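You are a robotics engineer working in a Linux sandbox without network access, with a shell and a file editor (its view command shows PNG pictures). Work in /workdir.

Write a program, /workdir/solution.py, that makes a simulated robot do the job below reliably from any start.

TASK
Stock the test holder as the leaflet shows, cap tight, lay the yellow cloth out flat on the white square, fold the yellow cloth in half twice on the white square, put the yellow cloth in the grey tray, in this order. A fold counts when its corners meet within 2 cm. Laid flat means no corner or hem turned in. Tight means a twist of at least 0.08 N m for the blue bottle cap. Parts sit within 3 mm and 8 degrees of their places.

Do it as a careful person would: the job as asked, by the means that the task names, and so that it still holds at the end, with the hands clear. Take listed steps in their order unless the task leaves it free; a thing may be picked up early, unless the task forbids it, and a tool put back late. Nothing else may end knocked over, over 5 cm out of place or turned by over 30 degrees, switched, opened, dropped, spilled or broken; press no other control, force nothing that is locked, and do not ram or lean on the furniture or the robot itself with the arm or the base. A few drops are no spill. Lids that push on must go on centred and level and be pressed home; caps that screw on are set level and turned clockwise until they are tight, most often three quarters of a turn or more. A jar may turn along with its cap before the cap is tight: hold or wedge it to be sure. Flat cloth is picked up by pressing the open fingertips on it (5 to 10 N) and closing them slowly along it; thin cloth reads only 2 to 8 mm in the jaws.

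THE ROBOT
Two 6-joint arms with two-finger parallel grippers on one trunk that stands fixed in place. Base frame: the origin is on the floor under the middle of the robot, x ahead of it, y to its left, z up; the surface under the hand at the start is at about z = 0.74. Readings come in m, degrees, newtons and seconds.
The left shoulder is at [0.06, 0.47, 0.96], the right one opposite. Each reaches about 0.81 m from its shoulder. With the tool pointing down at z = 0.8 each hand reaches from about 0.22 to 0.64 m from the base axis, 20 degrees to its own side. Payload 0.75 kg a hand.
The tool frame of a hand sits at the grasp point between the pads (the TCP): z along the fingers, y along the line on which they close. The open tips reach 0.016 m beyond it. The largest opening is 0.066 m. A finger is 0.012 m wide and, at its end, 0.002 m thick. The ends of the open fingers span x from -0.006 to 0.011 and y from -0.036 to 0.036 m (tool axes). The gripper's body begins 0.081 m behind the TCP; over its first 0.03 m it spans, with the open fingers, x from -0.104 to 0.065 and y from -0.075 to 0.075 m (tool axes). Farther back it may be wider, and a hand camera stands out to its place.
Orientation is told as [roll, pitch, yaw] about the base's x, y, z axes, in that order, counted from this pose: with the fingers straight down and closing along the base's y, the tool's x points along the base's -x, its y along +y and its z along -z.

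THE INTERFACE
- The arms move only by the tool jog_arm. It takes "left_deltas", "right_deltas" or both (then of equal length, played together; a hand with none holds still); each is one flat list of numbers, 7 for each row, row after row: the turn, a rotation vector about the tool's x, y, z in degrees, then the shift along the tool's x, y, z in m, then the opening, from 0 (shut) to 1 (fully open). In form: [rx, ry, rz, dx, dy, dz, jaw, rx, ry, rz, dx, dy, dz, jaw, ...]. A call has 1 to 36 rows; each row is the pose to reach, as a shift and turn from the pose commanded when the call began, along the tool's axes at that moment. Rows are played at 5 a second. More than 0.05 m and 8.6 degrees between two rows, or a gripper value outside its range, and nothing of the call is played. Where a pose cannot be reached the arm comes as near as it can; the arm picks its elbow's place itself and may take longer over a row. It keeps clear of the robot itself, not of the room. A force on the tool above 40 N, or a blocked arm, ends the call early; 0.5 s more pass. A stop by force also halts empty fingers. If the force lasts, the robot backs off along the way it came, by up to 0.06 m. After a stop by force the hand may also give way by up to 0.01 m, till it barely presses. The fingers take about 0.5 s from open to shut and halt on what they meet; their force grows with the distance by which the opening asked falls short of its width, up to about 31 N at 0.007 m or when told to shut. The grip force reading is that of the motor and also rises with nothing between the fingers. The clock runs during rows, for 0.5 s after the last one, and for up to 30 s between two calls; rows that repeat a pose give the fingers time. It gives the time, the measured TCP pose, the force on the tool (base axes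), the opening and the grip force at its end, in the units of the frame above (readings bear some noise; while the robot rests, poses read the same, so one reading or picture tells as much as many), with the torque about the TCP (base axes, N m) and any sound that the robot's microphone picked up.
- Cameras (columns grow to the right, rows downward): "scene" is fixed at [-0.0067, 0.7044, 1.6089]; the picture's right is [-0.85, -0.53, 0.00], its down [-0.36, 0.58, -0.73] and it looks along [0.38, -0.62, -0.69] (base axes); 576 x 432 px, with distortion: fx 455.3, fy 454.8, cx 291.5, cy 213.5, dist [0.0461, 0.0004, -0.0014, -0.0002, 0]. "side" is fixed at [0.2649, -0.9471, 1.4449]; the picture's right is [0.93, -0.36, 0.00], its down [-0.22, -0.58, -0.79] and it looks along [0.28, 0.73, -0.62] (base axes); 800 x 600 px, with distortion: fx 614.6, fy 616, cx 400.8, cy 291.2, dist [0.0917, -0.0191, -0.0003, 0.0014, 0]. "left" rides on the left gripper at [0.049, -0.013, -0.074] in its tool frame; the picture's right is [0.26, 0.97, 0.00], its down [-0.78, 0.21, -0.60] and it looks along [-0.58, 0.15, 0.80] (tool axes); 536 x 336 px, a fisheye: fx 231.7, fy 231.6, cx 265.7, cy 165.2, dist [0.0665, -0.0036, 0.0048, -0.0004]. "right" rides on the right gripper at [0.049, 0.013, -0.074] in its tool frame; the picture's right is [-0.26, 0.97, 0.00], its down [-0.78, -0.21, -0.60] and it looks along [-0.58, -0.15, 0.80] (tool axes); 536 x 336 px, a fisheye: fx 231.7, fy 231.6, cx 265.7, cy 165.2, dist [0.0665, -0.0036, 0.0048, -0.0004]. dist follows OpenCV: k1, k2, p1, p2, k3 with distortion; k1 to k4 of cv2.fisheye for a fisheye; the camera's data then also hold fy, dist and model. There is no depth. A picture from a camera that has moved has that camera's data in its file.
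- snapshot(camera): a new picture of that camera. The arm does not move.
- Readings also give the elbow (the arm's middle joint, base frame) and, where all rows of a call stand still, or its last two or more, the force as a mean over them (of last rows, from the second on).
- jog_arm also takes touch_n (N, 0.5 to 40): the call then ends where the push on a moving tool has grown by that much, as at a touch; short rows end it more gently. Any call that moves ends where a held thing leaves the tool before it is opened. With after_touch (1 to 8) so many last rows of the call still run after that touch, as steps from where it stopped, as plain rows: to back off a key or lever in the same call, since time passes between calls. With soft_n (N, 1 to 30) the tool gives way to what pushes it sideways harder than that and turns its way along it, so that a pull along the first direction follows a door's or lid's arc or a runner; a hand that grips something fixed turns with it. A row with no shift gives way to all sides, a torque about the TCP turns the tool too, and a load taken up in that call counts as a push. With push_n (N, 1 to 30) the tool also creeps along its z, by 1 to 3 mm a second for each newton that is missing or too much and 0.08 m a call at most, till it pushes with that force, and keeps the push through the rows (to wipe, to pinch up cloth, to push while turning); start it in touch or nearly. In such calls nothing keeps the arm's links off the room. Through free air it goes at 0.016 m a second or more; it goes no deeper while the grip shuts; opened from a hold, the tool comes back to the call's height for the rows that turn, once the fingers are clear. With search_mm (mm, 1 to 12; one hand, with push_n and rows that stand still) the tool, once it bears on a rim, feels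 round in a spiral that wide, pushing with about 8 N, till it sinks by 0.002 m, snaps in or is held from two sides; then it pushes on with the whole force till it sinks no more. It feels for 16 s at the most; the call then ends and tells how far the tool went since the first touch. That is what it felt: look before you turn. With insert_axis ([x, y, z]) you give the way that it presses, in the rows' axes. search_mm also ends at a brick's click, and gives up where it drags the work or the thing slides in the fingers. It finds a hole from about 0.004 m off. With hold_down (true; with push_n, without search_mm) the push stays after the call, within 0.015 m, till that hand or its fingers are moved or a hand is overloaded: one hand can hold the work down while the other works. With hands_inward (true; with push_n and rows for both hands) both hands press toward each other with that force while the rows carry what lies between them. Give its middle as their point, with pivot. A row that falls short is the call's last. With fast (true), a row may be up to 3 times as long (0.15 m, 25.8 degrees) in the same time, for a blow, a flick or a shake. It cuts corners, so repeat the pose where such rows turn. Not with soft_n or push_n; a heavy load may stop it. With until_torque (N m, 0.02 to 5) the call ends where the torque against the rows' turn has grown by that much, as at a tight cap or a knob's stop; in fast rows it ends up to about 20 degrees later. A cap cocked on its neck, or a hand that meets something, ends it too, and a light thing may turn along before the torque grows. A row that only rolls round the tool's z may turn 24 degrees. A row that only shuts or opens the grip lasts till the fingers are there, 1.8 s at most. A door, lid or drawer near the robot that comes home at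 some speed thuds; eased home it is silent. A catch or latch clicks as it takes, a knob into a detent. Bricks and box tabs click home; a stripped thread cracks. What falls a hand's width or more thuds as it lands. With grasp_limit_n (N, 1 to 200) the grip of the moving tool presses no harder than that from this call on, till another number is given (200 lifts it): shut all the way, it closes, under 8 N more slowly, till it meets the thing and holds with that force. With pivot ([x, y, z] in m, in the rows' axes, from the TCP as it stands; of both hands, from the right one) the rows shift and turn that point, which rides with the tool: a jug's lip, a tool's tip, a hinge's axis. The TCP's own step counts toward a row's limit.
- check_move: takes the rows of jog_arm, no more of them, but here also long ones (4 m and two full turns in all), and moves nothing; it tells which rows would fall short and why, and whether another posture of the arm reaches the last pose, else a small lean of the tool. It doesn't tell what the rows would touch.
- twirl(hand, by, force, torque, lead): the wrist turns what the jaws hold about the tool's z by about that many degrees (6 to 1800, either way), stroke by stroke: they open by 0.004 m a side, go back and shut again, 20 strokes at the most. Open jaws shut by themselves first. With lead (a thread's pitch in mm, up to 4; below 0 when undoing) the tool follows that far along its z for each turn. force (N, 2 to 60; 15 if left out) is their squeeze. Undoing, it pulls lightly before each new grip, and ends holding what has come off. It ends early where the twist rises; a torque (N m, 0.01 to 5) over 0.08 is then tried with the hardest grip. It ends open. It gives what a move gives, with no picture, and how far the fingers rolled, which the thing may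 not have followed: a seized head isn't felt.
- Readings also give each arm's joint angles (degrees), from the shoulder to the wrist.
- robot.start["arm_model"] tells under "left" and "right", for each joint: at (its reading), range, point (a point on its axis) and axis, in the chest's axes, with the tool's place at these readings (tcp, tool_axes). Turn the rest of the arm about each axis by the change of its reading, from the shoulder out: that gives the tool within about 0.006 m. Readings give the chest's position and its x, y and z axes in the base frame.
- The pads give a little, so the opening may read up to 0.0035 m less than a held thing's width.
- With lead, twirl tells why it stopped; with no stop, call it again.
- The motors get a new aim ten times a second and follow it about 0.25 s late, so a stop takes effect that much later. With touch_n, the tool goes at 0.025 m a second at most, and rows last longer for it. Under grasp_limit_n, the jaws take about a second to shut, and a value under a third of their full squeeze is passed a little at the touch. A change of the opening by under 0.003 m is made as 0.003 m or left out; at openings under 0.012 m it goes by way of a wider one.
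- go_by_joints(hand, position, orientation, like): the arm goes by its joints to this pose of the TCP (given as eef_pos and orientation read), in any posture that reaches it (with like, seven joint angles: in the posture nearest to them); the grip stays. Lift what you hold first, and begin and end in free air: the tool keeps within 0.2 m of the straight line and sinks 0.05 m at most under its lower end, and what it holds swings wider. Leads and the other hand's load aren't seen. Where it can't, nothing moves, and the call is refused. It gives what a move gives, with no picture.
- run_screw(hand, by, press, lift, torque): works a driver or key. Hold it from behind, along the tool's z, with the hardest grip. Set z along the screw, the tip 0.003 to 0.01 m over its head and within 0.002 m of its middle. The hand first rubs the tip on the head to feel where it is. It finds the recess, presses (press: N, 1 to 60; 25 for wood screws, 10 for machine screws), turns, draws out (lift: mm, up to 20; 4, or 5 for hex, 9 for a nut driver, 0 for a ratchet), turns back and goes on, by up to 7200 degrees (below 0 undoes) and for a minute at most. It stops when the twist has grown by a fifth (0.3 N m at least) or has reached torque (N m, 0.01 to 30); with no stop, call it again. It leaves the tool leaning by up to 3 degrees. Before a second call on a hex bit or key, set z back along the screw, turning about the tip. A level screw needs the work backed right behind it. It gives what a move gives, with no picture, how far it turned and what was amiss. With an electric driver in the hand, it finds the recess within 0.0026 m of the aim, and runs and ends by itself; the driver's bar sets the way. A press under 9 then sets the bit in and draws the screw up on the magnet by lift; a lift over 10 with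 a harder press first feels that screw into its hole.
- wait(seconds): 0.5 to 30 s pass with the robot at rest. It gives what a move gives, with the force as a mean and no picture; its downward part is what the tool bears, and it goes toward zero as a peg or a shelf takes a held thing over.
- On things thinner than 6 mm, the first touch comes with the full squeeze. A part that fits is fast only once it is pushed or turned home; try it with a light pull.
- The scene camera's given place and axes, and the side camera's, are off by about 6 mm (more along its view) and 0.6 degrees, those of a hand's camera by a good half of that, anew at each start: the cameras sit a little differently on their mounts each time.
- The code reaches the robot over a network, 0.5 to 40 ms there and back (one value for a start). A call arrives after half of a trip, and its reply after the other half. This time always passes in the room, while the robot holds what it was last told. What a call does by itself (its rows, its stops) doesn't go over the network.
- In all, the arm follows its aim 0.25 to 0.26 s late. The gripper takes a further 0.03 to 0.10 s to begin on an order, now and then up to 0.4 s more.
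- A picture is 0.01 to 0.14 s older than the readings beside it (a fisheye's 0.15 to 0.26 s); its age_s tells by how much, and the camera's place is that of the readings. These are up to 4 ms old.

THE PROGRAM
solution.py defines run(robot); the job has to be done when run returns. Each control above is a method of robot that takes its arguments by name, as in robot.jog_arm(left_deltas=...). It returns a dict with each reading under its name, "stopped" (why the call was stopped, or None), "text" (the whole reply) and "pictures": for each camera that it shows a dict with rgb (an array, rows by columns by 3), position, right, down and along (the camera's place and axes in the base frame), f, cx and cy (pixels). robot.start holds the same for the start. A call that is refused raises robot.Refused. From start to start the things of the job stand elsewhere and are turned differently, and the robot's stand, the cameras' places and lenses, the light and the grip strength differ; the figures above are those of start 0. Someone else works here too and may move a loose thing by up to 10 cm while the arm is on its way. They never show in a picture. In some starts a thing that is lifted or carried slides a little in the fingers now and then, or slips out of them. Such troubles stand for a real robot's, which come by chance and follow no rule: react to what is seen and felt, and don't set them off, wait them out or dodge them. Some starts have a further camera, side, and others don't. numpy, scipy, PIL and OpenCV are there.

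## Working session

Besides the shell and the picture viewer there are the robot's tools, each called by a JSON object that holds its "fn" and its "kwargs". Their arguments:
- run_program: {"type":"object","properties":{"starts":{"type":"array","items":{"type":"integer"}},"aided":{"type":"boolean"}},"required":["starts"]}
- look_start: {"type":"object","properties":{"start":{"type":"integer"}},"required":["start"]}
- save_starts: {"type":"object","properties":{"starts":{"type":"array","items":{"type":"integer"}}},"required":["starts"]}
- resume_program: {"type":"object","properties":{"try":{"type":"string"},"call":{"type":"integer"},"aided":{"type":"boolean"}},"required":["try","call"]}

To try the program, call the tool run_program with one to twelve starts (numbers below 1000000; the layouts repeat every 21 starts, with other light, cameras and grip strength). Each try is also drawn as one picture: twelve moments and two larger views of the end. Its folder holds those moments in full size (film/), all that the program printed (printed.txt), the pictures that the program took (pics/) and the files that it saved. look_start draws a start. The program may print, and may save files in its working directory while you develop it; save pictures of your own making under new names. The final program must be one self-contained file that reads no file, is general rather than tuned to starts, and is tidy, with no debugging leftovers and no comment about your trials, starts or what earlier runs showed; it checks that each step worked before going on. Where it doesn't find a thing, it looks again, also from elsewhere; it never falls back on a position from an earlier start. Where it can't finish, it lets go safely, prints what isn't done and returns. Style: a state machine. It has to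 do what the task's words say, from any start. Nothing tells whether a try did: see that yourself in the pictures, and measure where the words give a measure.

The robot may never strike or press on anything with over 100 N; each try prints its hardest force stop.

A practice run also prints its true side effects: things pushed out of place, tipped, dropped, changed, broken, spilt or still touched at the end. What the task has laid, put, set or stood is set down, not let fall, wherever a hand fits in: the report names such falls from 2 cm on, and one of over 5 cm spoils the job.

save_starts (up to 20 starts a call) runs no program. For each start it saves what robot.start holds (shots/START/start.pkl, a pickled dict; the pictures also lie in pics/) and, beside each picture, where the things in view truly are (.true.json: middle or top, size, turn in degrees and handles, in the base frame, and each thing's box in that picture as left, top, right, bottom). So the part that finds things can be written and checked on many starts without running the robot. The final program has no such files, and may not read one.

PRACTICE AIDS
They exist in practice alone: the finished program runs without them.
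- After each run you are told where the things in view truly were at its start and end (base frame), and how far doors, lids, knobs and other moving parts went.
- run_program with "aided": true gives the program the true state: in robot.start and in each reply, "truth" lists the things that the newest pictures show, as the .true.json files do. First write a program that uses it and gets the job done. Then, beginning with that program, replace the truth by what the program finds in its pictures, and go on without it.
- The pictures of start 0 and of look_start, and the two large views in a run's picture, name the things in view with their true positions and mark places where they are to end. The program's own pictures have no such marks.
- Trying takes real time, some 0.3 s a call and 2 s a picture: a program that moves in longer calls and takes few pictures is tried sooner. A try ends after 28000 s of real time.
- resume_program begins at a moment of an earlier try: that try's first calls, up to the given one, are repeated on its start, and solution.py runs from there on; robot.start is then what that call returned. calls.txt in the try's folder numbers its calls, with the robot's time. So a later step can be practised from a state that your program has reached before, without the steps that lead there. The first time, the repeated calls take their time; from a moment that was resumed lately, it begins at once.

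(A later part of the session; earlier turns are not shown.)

```bash
cd /workdir; cat src/i_cloth.py
```

```text
# ---------------------------------------------------------------- seeing the cloth

CLOTH_GRID = Grid([0.18, -0.72], [0.76, 0.54], 0.002)
CLOTH_SIDE = 0.25


def flat(heading):
    return toward(heading)[:2]


class Tip:
    """A pointed place of the cloth's outline, and how much it differs from a corner that lies flat."""

    def __init__(self, point, inward, oddness):
        self.point, self.inward, self.oddness = point, inward, oddness


class Outline:
    """The cloth as seen from above."""

    def __init__(self, views, z):
        grid = CLOTH_GRID
        yellow, seen = np.ones(grid.shape, np.float32), np.zeros(grid.shape, bool)
        for view in views:
            sees, rgb = grid.look(view, z)
            yellow[sees] = np.minimum(yellow[sees], likeness("cloth", rgb))
            seen |= sees
        patches, count = ndimage.label(ndimage.binary_opening((yellow > 0.5) & seen, np.ones((3, 3))))
        sizes = np.bincount(patches.ravel())[1:]
        if not count or sizes.max() * grid.cell ** 2 < 0.003:
            raise Moved("the cloth is not to be seen")
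        self.mask = ndimage.binary_fill_holes(ndimage.binary_closing(patches == 1 + sizes.argmax(), iterations=2))
        self.whole = seen[ndimage.binary_dilation(self.mask, iterations=2)].mean() > 0.998
        self.measure()

    def measure(self):
        grid = CLOTH_GRID
        self.share, self.centre = self.mask.sum() * (grid.cell / CLOTH_SIDE) ** 2, grid.xy[self.mask].mean(0)
        self.inside = (ndimage.distance_transform_edt(self.mask) - ndimage.distance_transform_edt(~self.mask)) * grid.cell
        border = max(cv2.findContours(self.mask.astype(np.uint8), cv2.RETR_EXTERNAL, cv2.CHAIN_APPROX_NONE)[0], key=len)
        self.border = border[:, 0] * grid.cell + grid.low
        self.box = cv2.boxPoints(cv2.minAreaRect(self.border.astype(np.float32))).astype(float)
        self.sides = norm(self.box[1:3] - self.box[:2]) + grid.cell
        self.gaps = norm(self.box[:, None] - self.border).min(1)
        self.tips = self.find_tips()
        self.corners = np.array([self.corner(self.axis_near(0) + turn) for turn in (45, 135, 225, 315)])
        self.hem_lengths = norm(self.corners - np.roll(self.corners, 1, 0))

    def depth_at(self, X):
        return CLOTH_GRID.read(self.inside + 1, X) - 1

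    def reach(self, point, heading):
        """How far the cloth goes on from a point."""
        steps = np.arange(0.0, 0.4, 0.001)
        return steps[np.argmax(self.depth_at(point + steps[:, None] * flat(heading)) < 0)]

    def axis_near(self, heading):
        """The heading along a side of the cloth that comes nearest to a given one."""
        return heading + wrap(4 * (heading_of(self.box[1] - self.box[0]) - heading)) / 4

    def widths(self, heading):
        """The cloth's length along a heading, near its one side, in the middle and near its other side."""
        spots = [self.centre + flat(heading + side) * max(self.reach(self.centre, heading + side) - 0.025, 0) * abs(side) / 90
                 for side in (90, 0, -90)]
        return np.array([self.reach(spot, heading) + self.reach(spot, heading + 180) for spot in spots])

    def corner(self, heading):
        return self.border[np.argmax(self.border @ flat(heading))]

    def lies_flat(self, leniency):
        """Whether four whole hems show. Some leniency, up to 1, lets a slight skew pass, or the very tip of a corner that stands up."""
        depths = self.depth_at(np.linspace(self.corners, np.roll(self.corners, 1, 0), 30)[2:-2])
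        return (self.share > 1.005 - 0.028 * leniency and self.hem_lengths.min() > 0.238 - 0.007 * leniency
                and -0.015 - 0.007 * leniency < depths.min() and depths.max() < 0.0125 + 0.004 * leniency)

    def is_open(self):
        """Whether no more is amiss than some wrinkles."""
        return self.lies_flat(2.8) and abs(self.axis_near(0)) < 25

    def slack(self):
        """For each corner, how much a pull on it may straighten the cloth."""
        diagonals, short = norm(self.corners - np.roll(self.corners, 2, 0)), np.maximum(0.246 - self.hem_lengths, 0)
        blunt = [ramp(min(self.tips, key=lambda tip: norm(tip.point - corner)).oddness, 0.5, 1.0) for corner in self.corners]
        return (np.roll(diagonals, 1) - diagonals + short + np.roll(short, -1)) / 2 - 0.012 * np.array(blunt)

    def folds(self, leniency):
        """How many times the cloth is neatly folded in half: 0 if it lies flat, None if it is in disorder."""
        widths = np.array([self.widths(self.axis_near(0) + turn) for turn in (0, 90)])
        halved = widths.mean(1) < 0.75 * CLOTH_SIDE
        if not halved.any():
            return 0 if self.lies_flat(leniency) else None
        least, most = np.where(halved, 0.113, 0.238), np.where(halved, 0.147 if halved.all() else 0.137, 0.27)
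        square = self.gaps.max() < (0.022 if halved.all() else 0.017)
        return int(halved.sum()) if square and np.all((least < widths.min(1)) & (widths.max(1) < most)) else None

    def is_quarter(self):
        """Whether the cloth has kept the size and, roughly, the shape of a quarter."""
        return 0.2 < self.share < 0.32 and self.sides.max() < 0.165

    def midway(self, point, heading):
        """The middle of the cloth on a line through a point."""
        return point + flat(heading) * (self.reach(point, heading) - self.reach(point, heading + 180)) / 2

    def find_tips(self):
        lengths = np.r_[0, np.cumsum(norm(np.diff(self.border, axis=0)))]
        border = np.stack([np.interp(np.arange(0, lengths[-1], 0.002), lengths, column) for column in self.border.T], 1)
        smooth, angles = ndimage.gaussian_filter1d(border, 1.0, axis=0, mode="wrap"), []
        for reach in (26, 13):
            back, ahead = (unit(np.roll(smooth, k, 0) - smooth) for k in (reach, -reach))
            inward = unit(back + ahead)
            angles.append(np.where(self.depth_at(smooth + 0.008 * inward) > 0.002,
                                   np.degrees(np.arccos(np.clip(np.sum(back * ahead, 1), -1, 1))), 180))
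        sharpest = (angles[1] == ndimage.minimum_filter1d(angles[1], 25, mode="wrap")) & (angles[1] < 150)
        return [Tip(border[k], inward[k], (abs(angles[0][k] - 93) + abs(angles[1][k] - 96)) / 40) for k in np.flatnonzero(sharpest)]

    def spot_near(self, point, closing, opening):
        """The place nearest to a point where both fingertips, closing along a heading, come down on cloth."""
        spots = CLOTH_GRID.xy[self.mask]
        spots = spots[norm(spots - point) < 0.08]
        half = flat(closing) * opening / 2
        good = np.minimum(self.depth_at(spots + half), self.depth_at(spots - half)) > 0.009
        return spots[good][np.argmin(norm(spots[good] - point))] if good.any() else None

    def hems(self, tried):
        """Pairs of tips that may be the ends of one hem, with a cost for each, the likeliest first.
        Tips at the places that have been tried count as less likely."""
        pairs = []
        for first, second in itertools.combinations(self.tips, 2):
            span = second.point - first.point
            across = (self.border - first.point) @ unit([-span[1], span[0]])
            beyond = min(across.max(), -across.min())
            length = (norm(span) - CLOTH_SIDE) / (0.02 if norm(span) > CLOTH_SIDE else 0.1 - 0.08 * self.share)
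            again = sum(norm(tip.point - xy) < 0.06 for tip in (first, second) for xy in tried) * (0.3 + 0.9 * ramp(self.share, 0.9, 0.7))
            if norm(span) > 0.12:
                pairs.append((min(first.oddness, 2) + min(second.oddness, 2) + abs(length) + beyond / 0.02 + again, first, second))
        return sorted(pairs, key=lambda pair: pair[0])


# ---------------------------------------------------------------- handling the cloth

class Pinch:
    """Where a hand takes the cloth; its fingers close across the heading. `inward` leads to more of the cloth."""

    def __init__(self, hands, arm, spot, heading, inward, least_lean=-40):
        self.hands, self.arm, self.spot, self.heading, self.least_lean = hands, arm, spot, heading, least_lean
        self.inward = at_height(unit(inward), 0.0)
        self.cost, self.pose = hands.pose(arm, hands.point(spot), heading, True, least_lean)
        if self.pose and hands.place.clearance([self.pose], hands.OPENING, cloth=False)[0] < 0.004:
            self.cost, self.pose = np.inf, None

    def move_to_edge(self, inset):
        """Look at the edge of the cloth from just above, and move the pinch so that the lowest corners of the
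        fingertips come down that far inside."""
        edge, across = self.hands.edge(self.hands.place.look(self.arm), self.spot, self.inward, 0.025), self.pose[1][:, 0]
        corner = -np.sign(across[2]) * across @ self.inward * self.hands.TIP_WIDTH / 2
        shift = self.inward * (0.0 if edge is None else np.clip(edge + inset - corner, -0.012, 0.012))
        self.spot, self.pose = self.spot + shift[:2], (self.pose[0] + shift, self.pose[1])


class EdgePinch:
    """Takes all layers at an edge. One fingertip holds them down, while the other, a little lower, scrapes
    over the bench from outside and pushes them up into a ridge."""

    OUTSIDE, INSIDE, DROP, MOST_TILT, PUSH, DRAG = 0.005, 0.027, 0.0015, 14.0, 5.0, 4.5

    def __init__(self, hands, arm, edge, inward, side, least_lean=-40):
        self.hands, self.arm, self.least_lean = hands, arm, least_lean
        self.spot, self.inward, self.span = edge + flat(inward) * self.INSIDE, toward(inward), self.OUTSIDE + self.INSIDE
        self.heading, self.sense, self.correction = inward + side, -np.sign(side), 0.0
        self.cost, self.shut = hands.pose(arm, self.middle, self.heading, True, least_lean, self.tilt_at(0.0))
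        if self.shut and (arm.joints_for(*self.pose, margin=1.0) is None
                          or hands.place.clearance([self.pose], self.span, cloth=False)[0] < 0.004):
            self.cost, self.shut = np.inf, None

    @property
    def middle(self):
        return self.hands.point(self.spot, self.DROP / 2)

    @property
    def pose(self):
        return self.shut and self.pose_at(self.span)

    def tilt_at(self, opening):
        return self.sense * min(np.degrees(np.arctan2(self.DROP, opening + 0.002)), self.MOST_TILT)

    def pose_at(self, opening):
        (p, R), T = self.shut, rotation(toward(self.heading) * np.radians(self.tilt_at(opening) - self.tilt_at(0.0) + self.sense * self.correction))
        return self.middle + T @ (p - self.middle) - self.inward * opening / 2, T @ R

    def push_at(self, opening, drag):
        return self.arm.command_to_push(self.arm.joints_for(*self.pose_at(opening), margin=-9.0), self.inward * drag - UP * self.PUSH)

    def feel_tilt(self, bite):
        """Feel at what heights the outer fingertip meets the bench and the inner one the cloth, and set the tilt
        so that the outer one bears first, by some depth."""
        arm, heights = self.arm, []
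        self.hands.lead({arm: [(self.pose[0] + UP * height, self.pose[1]) for height in (0.014, 0.003)]}, step=0.008)
        for side in (1, -1):
            self.correction = 4.0 * side
            play({arm: [self.push_at(self.span, 0.0)] * 2})
            across = arm.pose[1][:, 1] * np.sign(arm.pose[1][:, 1] @ self.inward)
            heights.append((self.hands.tip(arm) - side * across * (self.span / 2 + 0.002))[2])
        self.correction = np.degrees((np.clip(heights[1] - heights[0], 0.0, 0.004) + bite - self.DROP) / (self.span + 0.004))
        note("felt", np.round((np.array(heights) - self.hands.place.bench) * 1e3, 2), round(self.correction, 1))

    def shift(self, vector):
        self.spot, self.shut = self.spot + vector[:2], (self.shut[0] + vector, self.shut[1])

    def move_to_edge(self, outward, inset):
        """Look from just above, and move the pinch to the edge, at some distance from the corner that lies in a direction."""
        view, hem = self.hands.place.look(self.arm), self.spot - self.inward[:2] * self.INSIDE
        side = self.hands.edge(view, hem + self.inward[:2] * 0.02 + outward[:2] * inset, -outward, 0.015)
        self.shift(-outward * (side or 0.0))
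        self.shift(self.inward * (self.hands.edge(view, hem - outward[:2] * (0.004 + (side or 0.0)), self.inward, 0.015) or 0.0))


class FoldPinch(EdgePinch):
    """Takes all layers at a fold, which is thicker than a hem and spreads when it is pressed."""

    OUTSIDE, INSIDE, DROP = 0.012, 0.028, 0.003


class Hands:
    """Handles cloth, with one hand or with both side by side."""

    OPENING, PUSH, THINNEST, SINGLE = 0.046, 4.0, 0.001, 0.0027
    TIP, TIP_WIDTH = np.array([0.004, 0.0, 0.016]), 0.0085

    def __init__(self, place):
        self.place = place

    def point(self, xy, height=0.0):
        return at_height(xy, self.place.bench + height)

    def pose(self, arm, tip, heading, level, least_lean=-40, tilt=0.0):
        """The cost and the pose that bring the fingertips to a point, closing across a heading. If `level`, the
        hand leans toward that heading, so that the line between them has no other tilt than the given one."""
        best, way = (np.inf, None), heading if level else arm.heading_to(tip)
        steepest = 55 + 29 * ramp(tip[2] - self.place.bench, 0.03, 0.12)
        for lean in np.arange(steepest, least_lean if level else max(least_lean, 0), -2):
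            R = tool_axes(way, lean, heading - way)
            if max(R[2, 0], abs(R[2, 1])) > np.sin(np.radians(steepest - 14)) and steepest < 70:
                continue
            R = rotation(toward(heading) * np.radians(tilt)) @ R
            p = tip - R @ self.TIP + UP * (abs(R[2, 0]) * self.TIP_WIDTH / 2 + self.floor(arm))
            q = arm.joints_for(p, R)
            cost = np.inf if q is None else arm.strain(q) + (lean / 45) ** 2 + 0.2 - 0.9 * R[:, 2] @ toward(arm.heading_to(tip))
            if cost < best[0]:
                best = cost, (p, R)
        return best

    @staticmethod
    def floor(arm):
        """How much higher than reckoned a hand meets the bench, going by its last pinches of a single layer."""
        return np.median(arm.touches[-3:]) if arm.touches else 0.0

    def tip(self, arm):
        p, R = arm.pose
        return p + R @ self.TIP

    def edge(self, view, point, inward, reach):
        """How far inward from a point a picture shows the cloth to begin, or None if no edge shows within reach."""
        steps, edges = np.arange(-reach, reach, 0.0005), []
        for aside in np.linspace(-0.008, 0.008, 5):
            X = self.point(point, 0.001) + steps[:, None] * inward + aside * np.cross(UP, inward)
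            pixels = view.pixels(X)
            seen = view.sees(X, pixels)
            first = np.argmax(seen & (likeness("cloth", view.colours(pixels)) > 0.5))
            edges += [steps[first]] * bool(first > 1 and seen[first - 2])
        note("edge", np.array(edges) * 1e3)
        return np.median(edges) if edges else None

    def pinches(self, arm, outline, point, heading):
< truncated lines 276-697 >
...ghtenings / 3, 1.0)

    def slide(self, outline):
        if not outline.is_open() or self.slides >= self.MOST_SLIDES or self.straightenings >= self.MOST_STRAIGHTENINGS:
            return None
        gains = np.zeros(4)
        if norm(outline.centre - self.aim) < 0.035 and not outline.lies_flat(self.leniency):
            self.straightenings += 1
            gains = outline.slack() / 0.004 - [3 * any(norm(corner - xy) < 0.05 for xy in self.tried[:1]) for corner in outline.corners]
        with contextlib.suppress(NoWay):
            return Slide.by_corner(self.hands, outline, self.aim, gains)

    def pull(self, outline):
        if self.just_laid and outline.share > 0.72 and abs(outline.axis_near(0)) < 20:
            with contextlib.suppress(NoWay):
                return Slide.by_far_hem(self.hands, outline, self.aim)

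    def lay(self, outline):
        """The likeliest way to lay the cloth out by one of its hems; toward the robot is better than away from it."""
        best = np.inf, None
        for cost, *tips in outline.hems(self.tried)[:5] if norm(outline.centre - self.home) < 0.13 or outline.share > 0.6 else ():
            if cost > min(best[0] - 1, 7):
                break
            with contextlib.suppress(Failed):
                lay = Lay.plan(self.hands, outline, tips, self.home)
                best = min(best, (cost + 0.4 * lay.cost + 1.8 * lay.away * ramp(outline.share, 0.4, 0.7), lay), key=lambda option: option[0])
        return best[1]

    def fetch(self, outline):
        """A way to bring the cloth home: it is lifted off the tray, or drawn over the bench."""
        middle = self.home if norm(outline.centre - self.home) > 0.05 else self.home + [0.0, 0.08]
        if np.abs(self.hands.place.tray.own(self.hands.point(outline.centre))[:2]).max() < Tray.HALF + 0.03:
            return Lift.plan(self.hands, outline, middle)
        return Tow.plan(self.hands, outline, middle, self.tried)

    def step(self, outline):
        """Do the next step. Gives where the cloth should then be."""
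        course = self.pull(outline) or self.slide(outline) or self.lay(outline) or self.fetch(outline)
        note(course=course)
        self.slides += 1
        if not isinstance(course, Slide):
            self.slides = self.straightenings = 0
        self.just_laid = isinstance(course, Lay) and not course.away
        self.tried += [pinch.spot for pinch in course.pinches]
        course.run()
        self.tried = [self.hands.tip(pinch.arm)[:2] for pinch in course.pinches]
        return course.middle


class FirstFold(Course):
    """Lifts the cloth along its middle, so that its halves hang together, turns it in the air and lays it down
    toward the right, where the fold can then be reached."""

    HANG = CLOTH_SIDE / 2 - Hands.OPENING / 2
    INSET, SPREAD, SHIFT = 0.0045, 0.004, -0.003

    def __init__(self, hands, pinches, turn, edge, spare):
        super().__init__(hands, pinches, turn)
        self.way = flat(-90)
        self.end, self.middle = edge - self.way * hands.OPENING / 2, edge - self.way * CLOTH_SIDE / 4
        start, shares = self.end - self.way * (self.HANG + spare), np.linspace(0, 1, 2 + int(abs(turn) / 20))
        self.rise = [(self.here, 0.03, 0.0)] + [(self.here + (start - self.here) * share, self.HANG + 0.045, share) for share in shares]
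        self.fall = [(start + self.way * 0.005, self.HANG + 0.025, 1.0), (self.end - self.way * 0.02, 0.024, 1.0), (self.end, 0.01, 1.0)]
        self.leave = [(self.end + self.way * ahead, height, 1.0) for ahead, height in ((0.01, 0.01), (0.024, 0.01), (0.024, 0.06))]
        self.rate(self.rise + self.fall + self.leave)

    def is_level(self, pinch, height, share):
        """A hand that draws the cloth toward its shoulder may lean that way."""
        return height < 0.035 and (share == 0 or self.way @ flat(pinch.arm.heading_to(self.end)) > -0.6)

    @classmethod
    def plan(cls, hands, outline):
        (x, y), along, choices = hands.place.square.origin[:2], outline.axis_near(0), []
        for arm, side, flips, least_lean in zip(hands.place.arms, (along + 90, along - 90), ((180, 0), (180,)), (-40, 32)):
            spot = outline.midway(outline.centre + flat(side) * (outline.reach(outline.centre, side) - 0.025), along) + flat(along) * cls.SHIFT
            spot = spot + flat(side) * (outline.reach(spot, side) - 0.008)
            choices.append([Pinch(hands, arm, spot, side + change + flip, -flat(side), least_lean) for change in (0, 8, -8, 16, -16) for flip in flips])
            for pinch in choices[-1]:
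                pinch.cost += abs(wrap(2 * (pinch.heading - side))) / 24
        pairs = sorted(itertools.product(*choices), key=lambda pair: pair[0].cost + pair[1].cost)[:4]
        ideal = np.clip(0.03, y - Square.HALF + 0.008, y)
        return cls.best((cls(hands, pair, -90 - along, np.array([min(x - 0.005, 0.465), ideal - over]), spare)
                         for over, spare in ((0.0, 0.06), (-0.012, 0.06), (-0.022, 0.06), (0.0, 0.04), (0.01, 0.04), (0.01, 0.025), (0.02, 0.025), (0.03, 0.02))
                         for pair in pairs), "fold the cloth", 1)

    def run(self):
        hands, poses = self.hands, {pinch.arm: pinch.pose for pinch in self.pinches}
        hands.hover(poses, hands.OPENING)
        hands.shift(poses, UP * 0.025)
        for pinch in self.pinches:
            pinch.move_to_edge(self.INSET)
        hands.grasp(self.pinches, retry=False)
        width = norm(self.pinches[0].spot - self.pinches[1].spot) + self.SPREAD
        self.follow(self.rise, width, 0.02, rest=3)
        self.follow(self.fall, width, 0.018)
        hands.lead(self.ways(self.leave[:1], width)[0], opening=0.02)
        hands.lead(self.ways(self.leave[1:], width)[0], step=0.012)


class SecondFold(Course):
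    """Takes the near end of the strip by its corners and brings it over to the far end. Where that is out of
    reach, the near end is first lifted straight up, which draws the far end nearer."""

    INSETS, SPREAD, AHEAD, RELEASE = (0.01, 0.02), 0.002, 0.022, 0.012
    # For each try at the open corner: the outer fingertip's bite, and the least opening that counts as two layers.
    TRIES = (0.0006, 0.00165), (0.0002, 0.00165), (0.001, 0.00165), (0.0006, 0.00135)

    def __init__(self, hands, pinches, along, length, draw, leaning):
        super().__init__(hands, pinches, 0.0)
        self.way, self.leaning = flat(along), leaning
        near = self.here - self.way * EdgePinch.INSIDE
        far, height = near + self.way * (length - draw), 0.03 + 1.3 * draw
        self.middle = far - self.way * CLOTH_SIDE / 4
        self.rise = [(self.here, 0.02, 0.0), (near + self.way * (0.01 if draw else 0.04), height, 0.0),
                     (far - self.way * 0.15, max(0.085, 0.8 * height), 0.0), (far - self.way * 0.1, 0.085, 1.0)]
        self.land_at(far + self.way * 0.1 * draw)
        self.rate(self.rise + self.fall + self.leave)
        self.land_at(far)

    def is_level(self, pinch, height, share):
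        return not (share and self.leaning and pinch is self.pinches[1])

    def land_at(self, hem):
        self.hem, end = hem, hem - self.way * self.AHEAD
        self.fall = [(end - self.way * 0.018, 0.036, 1.0), (end, self.RELEASE, 1.0)]
        self.leave = [(end + self.way * 0.012, self.RELEASE, 1.0), (end + self.way * 0.012, 0.06, 1.0)]

    @classmethod
    def plan(cls, hands, outline):
        along, choices = outline.axis_near(0), []
        for arm, side, inset, ways in zip(hands.place.arms, (along + 90, along - 90), cls.INSETS, (((90, -40), (-90, 16)), ((90, 32), (90, 37), (90, 42)))):
            spot = outline.centre + flat(along + 180) * (outline.reach(outline.centre, along + 180) - 0.025)
            spot = spot + flat(side) * (outline.reach(spot, side) - inset)
            edge = spot + flat(along + 180) * outline.reach(spot, along + 180)
            choices.append([])
            for change, way in itertools.product((0, -7, 7), ways):
                choices[-1].append(EdgePinch(hands, arm, edge, along + change, *way))
                choices[-1][-1].cost += abs(change) / 7
        pairs = hands.pairs(itertools.product(*choices), 0.0)[:6]
        return cls.best((cls(hands, pair, along, outline.widths(along)[1], draw, leaning)
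                         for draw, leaning in [(0.0, False)] + [(draw, True) for draw in np.arange(0.0, 0.125, 0.02)]
                         for pair in pairs), "fold the cloth again", 1)

    def take_corners(self):
        """Scrape up the open corner and the one at the fold; a hand that feels too little tries again."""
        hands, empty = self.hands, list(self.pinches)
        for bite, two_layers in self.TRIES:
            hands.shift({pinch.arm: pinch.pose for pinch in empty}, UP * 0.025)
            for pinch, inset, sense in zip(self.pinches, self.INSETS, (1, -1)):
                if pinch in empty:
                    pinch.move_to_edge(sense * np.cross(UP, pinch.inward), inset)
            if self.pinches[0] in empty:
                self.pinches[0].feel_tilt(bite)
            hands.scrape(empty)
            empty = [pinch for pinch, least in zip(self.pinches, (two_layers, hands.THINNEST)) if pinch.arm.opening < least]
            if not empty:
                return
            hands.lay_back(empty)
        if len(empty) == 1:
            hands.lay_back([pinch for pinch in self.pinches if pinch not in empty])
        raise Spoiled("the fingers did not get hold of both layers")

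    def holds_both_layers(self):
        """Whether the lifted end hangs straight down; a layer that has been missed trails behind it on the bench."""
        hands, arm, way = self.hands, self.pinches[0].arm, at_height(self.way, 0.0)
        view, behind = hands.place.look(arm), hands.tip(arm)[:2] - self.way * 0.06
        edges = [hands.edge(view, behind - np.cross(UP, way)[:2] * aside, way, 0.06) for aside in (0.05, 0.065, 0.08)]
        note("trails", [edge and round(60 - edge * 1e3) for edge in edges])
        return np.median([0.06 if edge is None else edge for edge in edges]) > 0.022

    def find_far_corner(self, width):
        """Look where the open corner of the far end lies, and aim for it."""
        hands, way = self.hands, at_height(self.way, 0.0)
        left = np.cross(UP, way)
        view, corner = hands.place.look(self.pinches[0].arm), self.hem + left[:2] * (width / 2 + self.INSETS[0])
        short = hands.edge(view, corner - left[:2] * 0.025, -way, 0.03) or 0.0
        inside = hands.edge(view, corner - way[:2] * (short + 0.02), -left, 0.02) or 0.0
        note("far corner", corner * 1e3, short * 1e3, inside * 1e3)
        planned = self.hem
        for share in (1.0, 0.7, 0.4, 0.0):
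            self.land_at(planned - (way[:2] * short + left[:2] * inside) * share)
            if self.ways(self.fall + self.leave, width)[0]:
                return

    def run(self):
        hands = self.hands
        hands.hover({pinch.arm: pinch.pose for pinch in self.pinches}, self.pinches[0].span)
        self.take_corners()
        width = norm(self.pinches[0].spot - self.pinches[1].spot) + self.SPREAD
        self.follow(self.rise[:-1], width, 0.016)
        whole = self.holds_both_layers()
        self.follow(self.rise[-1:], width, 0.016)
        self.find_far_corner(width)
        whole &= min(pinch.arm.opening for pinch in self.pinches) > hands.THINNEST
        self.follow(self.fall, width, 0.012)
        hands.lead(self.ways(self.leave[:1], width)[0], step=0.004, opening=0.028)
        hands.lead(self.ways(self.leave[1:], width)[0], step=0.015)
        if not whole:
            raise Spoiled("a corner was left behind")


class Stow(Course):
    """Draws the folded cloth into the tray by the corner where its layers are joined. It follows as a trailer
    does, and swings in from the robot's side, away from the holder, till it lies along the tray's diagonal."""

    INSET, TRAIL, LEAD, OPENING = 0.015, 0.11, 0.065, 0.02

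    def __init__(self, hands, pinch, outward, heading):
        super().__init__(hands, [pinch], wrap(heading - outward))
        self.middle = hands.place.tray.origin[:2]
        end, facing = self.middle + flat(heading - 10) * self.LEAD, outward
        run = norm(end - self.here)
        guides = [self.here, self.here + flat(outward + 15) * 0.28 * run, end - flat(heading + 20) * min(0.23, 0.6 * run), end]
        path = [sum(w * guide for w, guide in zip(((1 - t) ** 3, 3 * t * (1 - t) ** 2, 3 * t * t * (1 - t), t ** 3), guides))
                for t in np.linspace(0, 1, 15)]
        self.carry, self.trail = [(self.here, 0.02, 0.0)], [(self.here - flat(outward) * self.LEAD, outward)]
        for before, xy in zip(path, path[1:]):
            facing += wrap(heading_of(xy - before) - facing) * (1 - np.exp(-norm(xy - before) / self.TRAIL))
            height = 0.036 + 0.018 * ramp(norm(xy - end), 0.3, 0.22) * ramp(norm(xy - end), 0.03, 0.1)
            self.carry.append((xy, height, (facing - outward) / self.turn))
            self.trail.append((xy - flat(facing) * self.LEAD, facing))
        share = self.carry.pop()[2]
        self.carry.append((end, 0.02, share))
        self.leave = [(end, 0.02, share), (end, 0.07, share)]
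        self.rate(self.carry + self.leave)

    def is_level(self, pinch, height, share):
        return height < 0.01

    def facing_at(self, centre):
        """Which way the joined corner points if the cloth has been left behind with its middle at some place."""
        return min(self.trail, key=lambda stage: norm(stage[0] - centre))[1]

    @classmethod
    def plan(cls, hands, outline, earlier):
        arm, along = hands.place.arms[1], outline.axis_near(135 + (earlier.facing_at(outline.centre) if earlier else -120))
        heading = wrap(4 * heading_of(hands.place.tray.axes[:, 0])) / 4 - 45
        spot = outline.centre + flat(along + 180) * (outline.reach(outline.centre, along + 180) - FoldPinch.INSIDE)
        spot = spot + flat(along - 90) * (outline.reach(spot, along - 90) - cls.INSET)
        spot = spot + flat(along + 180) * (outline.reach(spot, along + 180) - FoldPinch.INSIDE)
        pinches = [FoldPinch(hands, arm, spot - flat(inward) * FoldPinch.INSIDE, inward, side)
                   for inward in along + np.array([0, -15, -30]) for side in (90, -90)]
        return cls.best((cls(hands, pinch, along - 135, heading) for pinch in pinches if pinch.pose), "reach the tray", 1)

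    def run(self):
        hands, pinch = self.hands, self.pinches[0]
        hands.hover({pinch.arm: pinch.pose}, pinch.span)
        hands.scrape(self.pinches)
        if pinch.arm.opening < hands.THINNEST:
            hands.lay_back(self.pinches)
            raise Moved("the fingers did not get hold of the cloth's edge")
        self.follow(self.carry, 0.0, 0.016)
        hands.lead(self.ways(self.leave[:1], 0.0)[0], opening=self.OPENING, rest=3)
        hands.lead(self.ways(self.leave[1:], 0.0)[0], step=0.015)
```

```bash
cd /workdir; cat src/j_job.py
```

```text
# ---------------------------------------------------------------- the job

class Job:
    """The state machine. Each state does one step, checks it, and gives the state that follows.

    survey -> choose_part -> pick_up -> (drag | set_down | seat | put_cap_on -> tighten_cap) -> check_part -> choose_part ...
    -> inspect_cloth -> (spread | fold | fold_again | stow) -> inspect_cloth ... -> check_holder -> finish

    A fault in any state leads to recover, and from there to a new look at the bench or at the cloth.
    """

    MOST_SURVEYS, MOST_CLOTH_LOOKS, MOST_FUMBLES = 12, 40, 4
    SURVEY_SHIFTS = np.array([[0.0, 0.0, 0.0], [-0.02, 0.04, 0.01], [0.01, -0.04, 0.02]])

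    def __init__(self, robot):
        self.place = Workplace(robot)
        self.hands = Hands(self.place)
        self.goal = self.carry = self.spreading = self.outline = self.cloth_at = self.course = None
        self.cap_tight = self.stowed = False
        self.folds = -1
        self.surveys = self.misses = self.cloth_looks = self.fumbles = 0

    def run(self):
        state = self.survey
        while state:
            note(state=state)
            try:
                state = state()
            except Exception as fault:
                print(f"{state.__name__.replace('_', ' ')}: {fault}")
                note(fault=fault)
                state = self.recover

    def open_goals(self):
        return [goal for goal in self.place.goals if goal not in self.place.seated or goal.shape is CAP and not self.cap_tight]

    @property
    def stocked(self):
        return bool(self.place.goals) and not self.open_goals()

    # ---- the holder

    def survey(self):
        place = self.place
        if self.surveys == self.MOST_SURVEYS:
            return self.finish
        self.surveys += 1
        views = place.look_round(self.SURVEY_SHIFTS[(self.surveys - 1) % len(self.SURVEY_SHIFTS)])
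        if not place.calibrated:
            place.calibrate(views)
        place.find_fixtures(views)
        place.take_stock(views)
        self.cap_tight &= place.goals[1] in place.seated
        self.spreading = self.spreading or Spreading(self.hands)
        if place.heap.any():
            self.cloth_at = np.median(BENCH_GRID.xy[place.heap > 0], axis=0)
        note(survey=self)
        return self.choose_part

    def choose_part(self):
        """Plan the next carry for the first part of the leaflet that is not yet in its place."""
        place = self.place
        if self.stocked:
            return self.inspect_cloth
        self.goal = goal = self.open_goals()[0]
        if goal in place.seated:
            place.seated.remove(goal)
            place.loose.append(Body(CAP, goal.at(0.002)))
        parts = sorted((part for part in place.loose if part.shape is goal.shape), key=lambda part: norm(part.middle - goal.foot))
        for roomy, part in itertools.product((True, False), parts):
            with contextlib.suppress(Failed):
                self.carry = Carry(place, Planner(place, part, goal, roomy).next_transfer())
                note(carry=self.carry)
                return self.pick_up
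        self.misses += 1
        print(f"the {goal.shape.name} is " + ("out of reach" if parts else "not to be seen"))
        return self.survey if self.misses % 2 else self.uncover

    def uncover(self):
        """Lift the cloth aside, for a part may lie under it or too near it."""
        place, outline = self.place, self.hands.find(self.cloth_spots(), 0.003)
        spots = [self.spreading.home + [x, y] for x in (-0.07, 0.0) for y in (-0.1, -0.05, 0.0, 0.05, 0.1)]
        things = [outline.centre, place.tray.origin[:2]] + [part.middle[:2] for part in place.loose]
        self.cloth_at = max(spots, key=lambda spot: norm(np.array(things) - spot).min())
        Lift.plan(self.hands, outline, self.cloth_at).run()
        return self.survey

    def pick_up(self):
        transfer = self.carry.transfer
        self.carry.pick_up()
        self.misses = 0
        if self.carry.way_nearer() is not None:
            return self.drag
        if transfer.target is not self.goal:
            return self.set_down
        if self.goal.shape is not CAP:
            return self.seat
        return self.tighten_cap if norm(transfer.part.foot - self.goal.foot) < 0.003 else self.put_cap_on

    def drag(self):
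        self.carry.drag(self.carry.way_nearer())
        return self.survey

    def set_down(self):
        self.carry.set_down()
        return self.choose_part

    def seat(self):
        self.carry.seat()
        return self.check_part

    def put_cap_on(self):
        self.carry.set_on_bottle()
        return self.tighten_cap

    def tighten_cap(self):
        self.carry.held = None
        self.cap_tight = Capping(self.place, self.carry.arm).tighten()
        self.carry.let_go()
        return self.check_part

    def check_part(self):
        if not self.place.sits([self.place.look(self.carry.arm)], self.goal):
            raise Moved(f"the {self.goal.shape.name} is not seen in its place")
        self.place.seated.append(self.goal)
        if self.goal.shape is CAP and not self.cap_tight:
            raise Failed("the cap is not tight yet")
        return self.choose_part

    # ---- the cloth

    def cloth_spots(self):
        square, tray = self.place.square.origin[:2], self.place.tray.origin[:2]
        return [spot for spot in (self.cloth_at, (square + tray) / 2, square, tray) if spot is not None]

    def inspect_cloth(self):
        place = self.place
        if self.cloth_looks == self.MOST_CLOTH_LOOKS:
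            return self.finish
        self.cloth_looks += 1
        place.heap[:] = 0.0
        self.outline = outline = self.hands.find(self.cloth_spots(), 0.003 + 0.002 * max(self.folds, 0))
        self.cloth_at = outline.centre
        note(outline=outline, job=self)
        return self.judge_cloth

    def judge_cloth(self):
        """Each fold counts only if the stage before it was seen on the square."""
        place, folds, hems = self.place, self.outline.folds(self.spreading.leniency), self.hands.point(self.outline.border)
        on_square = np.abs(place.square.own(hems)[:, :2]).max() < Square.HALF + (0.012 if folds else 0.007)
        if self.fumbles == self.MOST_FUMBLES:
            self.fumbles, self.folds = 0, -1
            return self.spread
        if self.folds == 2 and self.outline.is_quarter():
            self.stowed = np.abs(place.tray.own(hems)[:, :2]).max() < Tray.HALF + 0.015
            return self.check_holder if self.stowed else self.stow
        self.stowed = False
        if folds is not None and folds <= self.folds + 1 and on_square:
            self.folds = folds
            return (self.fold, self.fold_again, self.stow)[folds]
        self.folds = -1
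        return self.spread

    def spread(self):
        self.cloth_at = self.spreading.step(self.outline)
        return self.inspect_cloth

    def fold(self):
        return self.follow(lambda: FirstFold.plan(self.hands, self.outline))

    def fold_again(self):
        return self.follow(lambda: SecondFold.plan(self.hands, self.outline))

    def stow(self):
        if norm(self.outline.centre - self.place.tray.origin[:2]) > 0.25:
            self.place.find_tray()
        return self.follow(lambda: Stow.plan(self.hands, self.outline, self.course if isinstance(self.course, Stow) else None))

    def follow(self, plan):
        """Run a course with the cloth; where there is none from how it lies, it is laid out anew."""
        try:
            self.course = plan()
        except NoWay as fault:
            print(fault)
            self.folds = -1
            return self.spread
        note(course=self.course)
        self.fumbles += 1
        try:
            self.course.run()
        except Spoiled as fault:
            print(fault)
            self.folds = -1
        self.fumbles, self.cloth_at = 0, self.course.middle
        return self.inspect_cloth

    # ---- the end

    def check_holder(self):
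        place = self.place
        views = place.look_at(place.holder.origin)
        place.seated = [goal for goal in place.goals if place.sits(views, goal)]
        return self.finish if self.stocked else self.survey

    def put_down(self):
        if self.carry and self.carry.held:
                self.carry.put_back()
            self.carry.held = None
        for arm in self.place.arms:
                self.place.free(arm)

    def recover(self):
        self.put_down()
        return self.inspect_cloth if self.stocked else self.survey

    def finish(self):
        self.put_down()
            self.place.park_both()
        steps = {"stock the test holder": self.place.goals and len(self.place.seated) == len(self.place.goals),
                 "tighten the cap": self.cap_tight, "lay the cloth out flat": self.folds >= 0,
                 "fold the cloth twice": self.folds == 2, "put the cloth in the tray": self.stowed}
        left = [step for step, done in steps.items() if not done]
        print("Not done: " + ", ".join(left) if left else "The job is done.")


def run(robot):
    Job(robot).run()
```

```bash
cd /workdir; sed -n 272,500p src/i_cloth.py
```

```text
        note("edge", np.array(edges) * 1e3)
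        return np.median(edges) if edges else None

    def pinches(self, arm, outline, point, heading):
        """The ways to pinch the cloth near a point, the best first; it is best with the given heading."""
        ways = []
        for change in (0, 22, -22, 45, -45, 68, -68, 90):
            spot = outline.spot_near(point, heading + change + 90, self.OPENING)
            for flip in (0, 180) if spot is not None else ():
                ways.append(Pinch(self, arm, spot, heading + change + flip, spot - point))
                ways[-1].cost += abs(change) / 25 + (norm(spot - point) - self.OPENING / 2 - 0.01) / 0.02
        return sorted((pinch for pinch in ways if pinch.pose), key=lambda pinch: pinch.cost)

    def pairs(self, options, gap):
        """Those pairs of pinches that leave a gap between the arms, the best first."""
        return [pair for pair in sorted(options, key=lambda pair: pair[0].cost + pair[1].cost) if pair[0].pose and pair[1].pose
                and Arm.gap_to(*self.place.arms, *(pinch.arm.joints_for(*pinch.pose, margin=0.0) for pinch in pair)) > gap]

    def approach(self, poses, opening):
        """Take each hand to a pose, whichever has to go first."""
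        for attempt in range(4):
            try:
                for arm in list(poses)[::(-1) ** attempt]:
                    self.place.travel(arm, poses[arm], opening=opening)
                return
            except Blocked:
                if attempt == 3:
                    raise
                if attempt > 0:
                    self.place.park_both()

    def hover(self, poses, opening):
        """Take the hands over their poses, a little farther apart than these; a hand that has none keeps away."""
        if len(poses) == 1:
            self.place.park(self.place.other(*poses))
        middle, stands = np.mean([p for p, _ in poses.values()], 0), {}
        for arm, (p, R) in poses.items():
            aside = p + UP * 0.06 + unit(p - middle) * 0.012
            stands[arm] = (p + UP * 0.06 if arm.joints_for(aside, R) is None else aside), R
        self.approach(stands, opening)

    def lead(self, ways, **options):
        """Lead the hands through their poses, and on to the last even if the cloth slips."""
        while not move(ways, **options):
            for arm in ways:
                arm.check_stop()
            arm, way = next(iter(ways.items()))
            nearest = int(np.argmin([norm(p - arm.pose[0]) for p, _ in way]))
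            note("lead stopped", arm.stopped, [(a.opening, a.squeeze) for a in ways])
            ways = {arm: way[nearest:] for arm, way in ways.items()}

    def shift(self, poses, vector, **options):
        self.lead({arm: [(p + vector, R)] for arm, (p, R) in poses.items()}, **options)

    def close_on(self, poses, pushes):
        """Come down on the cloth and close the fingers slowly. `pushes` gives an arm's commands for some openings."""
        self.shift(poses, UP * 0.014, step=0.015)
        rows = {arm: arm.commands_for([arm.joints_for(p + UP * 0.003, R, margin=-9.0)] * 3) + pushes(arm, [arm.opening]) * 3
                for arm, (p, R) in poses.items()}
        while True:
            count = 1 + int(max(arm.opening for arm in poses) / 0.004)
            if play({arm: rows.pop(arm, []) + pushes(arm, np.r_[np.linspace(arm.opening, 0.0, count)[1:], 0.0]) for arm in poses}, 0.0, count):
                return
            note("closing stopped", [(arm.stopped, arm.opening) for arm in poses])
            for arm in poses:
                arm.check_stop()
                arm.jaw = arm.opening / arm.MAX_OPENING

    def nip(self, poses, opening):
        """Press the open fingertips on the cloth, close them along it and lift them a little."""
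        self.close_on(poses, lambda arm, openings: [arm.command_to_push(arm.joints_for(*poses[arm], margin=-9.0), -UP * self.PUSH)] * len(openings))
        heights = {arm: self.tip(arm)[2] - abs(R[2, 0]) * self.TIP_WIDTH / 2 - self.place.bench for arm, (_, R) in poses.items()}
        self.shift(poses, UP * 0.012, step=0.006, rest=2)
        for arm, height in heights.items():
            if arm.opening < self.SINGLE:
                arm.touches.append(np.clip(height - 0.002, -0.012, 0.004))
        note("took", opening, [(arm.hand[0], arm.opening) for arm in poses])

    def scrape(self, pinches):
        """Take the cloth by its edge and lift it a little."""
        of = {pinch.arm: pinch for pinch in pinches}
        self.close_on({arm: pinch.pose for arm, pinch in of.items()},
                      lambda arm, openings: [of[arm].push_at(opening, of[arm].DRAG * (opening < arm.opening)) for opening in openings])
        note("shut", *[(self.tip(arm) - self.point(pinch.spot)) * 1e3 for arm, pinch in of.items()])
        self.shift({arm: pinch.shut for arm, pinch in of.items()}, UP * 0.014, step=0.006, rest=2)
        note("scraped", [(arm.hand[0], arm.opening) for arm in of])

    def lay_back(self, pinches):
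        """Let an edge that has been scraped up down again."""
        poses, inward = {pinch.arm: pinch.shut for pinch in pinches}, pinches[0].inward
        self.shift(poses, UP * 0.014 - inward * 0.011, step=0.006)
        self.shift(poses, UP * 0.014 - inward * 0.022, step=0.004, opening=pinches[0].span)
        self.shift(poses, UP * 0.045 - inward * 0.022, step=0.015)

    def take(self, pinches, retry):
        self.hover({pinch.arm: pinch.pose for pinch in pinches}, self.OPENING)
        self.grasp(pinches, retry)

    def grasp(self, pinches, retry):
        """Pinch the cloth up with each hand; one that comes up empty may try again with a wider span."""
        poses = {pinch.arm: pinch.pose for pinch in pinches}
        self.nip(poses, self.OPENING)
        for pinch in pinches if retry else ():
            arm, (p, R) = pinch.arm, pinch.pose
            if arm.opening < self.THINNEST and arm.joints_for(p + pinch.inward * 0.01, R) is not None:
                arm.move([(p + UP * 0.03, R)])
                arm.grip(self.OPENING + 0.012)
                self.nip({arm: (p + pinch.inward * 0.01, R)}, self.OPENING + 0.012)
        if min(arm.opening for arm in poses) < self.THINNEST:
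            self.open_out(poses)
            raise Moved("the fingers did not get hold of the cloth")

    def open_out(self, poses):
        """Open the fingertips lightly pressed down, which flattens what they pinched."""
        self.shift(poses, UP * -0.006, step=0.005)
        self.shift(poses, UP * -0.006, rest=6, opening=self.OPENING + 0.003)
        self.lead({arm: [(p + UP * height, R) for height in (0.015, 0.06)] for arm, (p, R) in poses.items()}, step=0.02)

    def stretch(self):
        """Draw the hands apart until the cloth between them is taut. Gives their distance."""
        left, right = arms = self.place.arms
        poses, span = [arm.pose for arm in arms], self.tip(left) - self.tip(right)
        for more in np.arange(0.016, 0.33 - norm(span), 0.016):
            self.lead({arm: [(p + unit(span) * more * share, R)] for arm, (p, R), share in zip(arms, poses, (0.5, -0.5))})
            short = norm(span) + more - norm(self.tip(left) - self.tip(right))
            if short > 0.011 or min(left.opening, right.opening) < self.THINNEST:
                break
        note("stretch", round(norm(span), 3), round(norm(self.tip(left) - self.tip(right)), 3), left.opening, right.opening)
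        return norm(self.tip(left) - self.tip(right))

    def look(self, centre, z=0.003):
        """The cloth's outline, seen from both sides if it can be."""
        place, views, stands = self.place, [], {}
        for arm in place.arms:
            side = np.sign(arm.chain.shoulder[1])
            way = np.array([centre[0] - 0.08, centre[1] + 0.19 * side, 0.0]) - at_height(arm.chain.shoulder, 0.0)
            if norm(way) < 0.66:
                stands[arm] = at_height(arm.chain.shoulder + unit(way) * np.clip(norm(way), 0.28, 0.52), place.bench + 0.28)
            else:
                place.park(arm)
        for lean in (8, 32):
            self.approach({arm: (p, tool_axes(heading_of(centre - p[:2]) - 12 * np.sign(arm.chain.shoulder[1]), lean))
                           for arm, p in stands.items()}, Arm.MAX_OPENING)
            views += [place.look(arm) for arm in stands]
        note(views=views)
        return Outline(views, place.bench + z)

    def find(self, spots, z):
        """The cloth's whole outline, looked for at one place after another."""
        for spot in spots:
            with contextlib.suppress(Moved):
                outline = self.look(spot, z)
                return outline if outline.whole else self.look(outline.centre, z)
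        raise Moved("the cloth is not to be seen")


class Course:
    """A way to take the cloth with one hand or two, carry it, and lay it down so that it trails behind them.

    A station is the point between the hands, its height, and the share of the turn that they have made.
    """

    OPENING = Hands.OPENING

    def __init__(self, hands, pinches, turn):
        self.hands, self.pinches, self.turn = hands, pinches, turn
        self.here = np.mean([pinch.spot for pinch in pinches], 0)
        self.width = 2 * norm(pinches[0].spot - self.here)
        self.cost = sum(pinch.cost for pinch in pinches) + abs(turn) / 100

    def is_level(self, pinch, height, share):
        return height < 0.035

    def ways(self, stations, width):
        """Each hand's poses at some stations, and the cost of the worst of them."""
        hands, ways, worst = self.hands, {pinch.arm: [] for pinch in self.pinches}, 0.0
        for (xy, height, share), pinch in itertools.product(stations, self.pinches):
            aside = about("z", self.turn * share) @ at_height(unit(pinch.spot - self.here), 0.0) * width / 2
            cost, pose = hands.pose(pinch.arm, hands.point(xy, height) + aside, pinch.heading + self.turn * share,
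                                    self.is_level(pinch, height, share), pinch.least_lean)
            if pose is None:
                return None, np.inf
            ways[pinch.arm].append(pose)
            worst = max(worst, cost)
        return ways, worst

    def works(self, ways, starts):
        """Whether the hands can go through their poses, clear of things and of each other."""
        if not ways or min(self.hands.place.clearance(way, self.OPENING, cloth=False).min() for way in ways.values()) < 0.002:
            return False
        counts = np.max([arm.rows_needed(way, 0.05, starts[arm]) for arm, way in ways.items()], axis=0)
        paths = [arm.path_through(way, counts, starts[arm]) for arm, way in ways.items()]
        if any(path is None for path in paths):
            return False
        return len(ways) == 1 or min(Arm.gap_to(*ways, *pair) for pair in zip(*paths)) > 0.006

    def rate(self, stations, width=None):
        """Add the cost of going through some stations; it is endless where that cannot be done."""
        ways, cost = self.ways([(self.here, 0.001, 0.0)] + stations, width or self.width) if self.cost < np.inf else (None, 0)
        self.cost += cost if self.works(ways, {pinch.arm: pinch.pose for pinch in self.pinches}) else np.inf

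    def follow(self, stations, width, step, rest=0):
        self.hands.lead(self.ways(stations, width)[0], step=step, rest=rest)
        note(*["slipped"] * int(min(pinch.arm.opening for pinch in self.pinches) < self.hands.THINNEST))

    def poses_at(self, station, width):
        return {arm: way[0] for arm, way in self.ways([station], width)[0].items()}

    @staticmethod
    def best(courses, what, most=4):
        """The cheapest of the first few courses that can be run."""
        usable = list(itertools.islice((course for course in courses if course.cost < np.inf), most))
        if not usable:
            raise NoWay(f"the hands find no way to {what}")
        return min(usable, key=lambda course: course.cost)


class Draw(Course):
    """Draws the cloth by its edge along a heading to a point. The strip beyond the fingers hangs down, so they
    stay above it and land with a step back: then it is not turned under."""

    BACK_STEP = 0.025

    def landing(self, edge, heading):
        self.way = flat(heading)
        self.touch = edge - self.way * self.hands.OPENING / 2
        return [(self.touch + self.way * self.BACK_STEP, 0.03, 1.0), (self.touch, 0.003, 1.0)]

    def let_go(self, width):
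```

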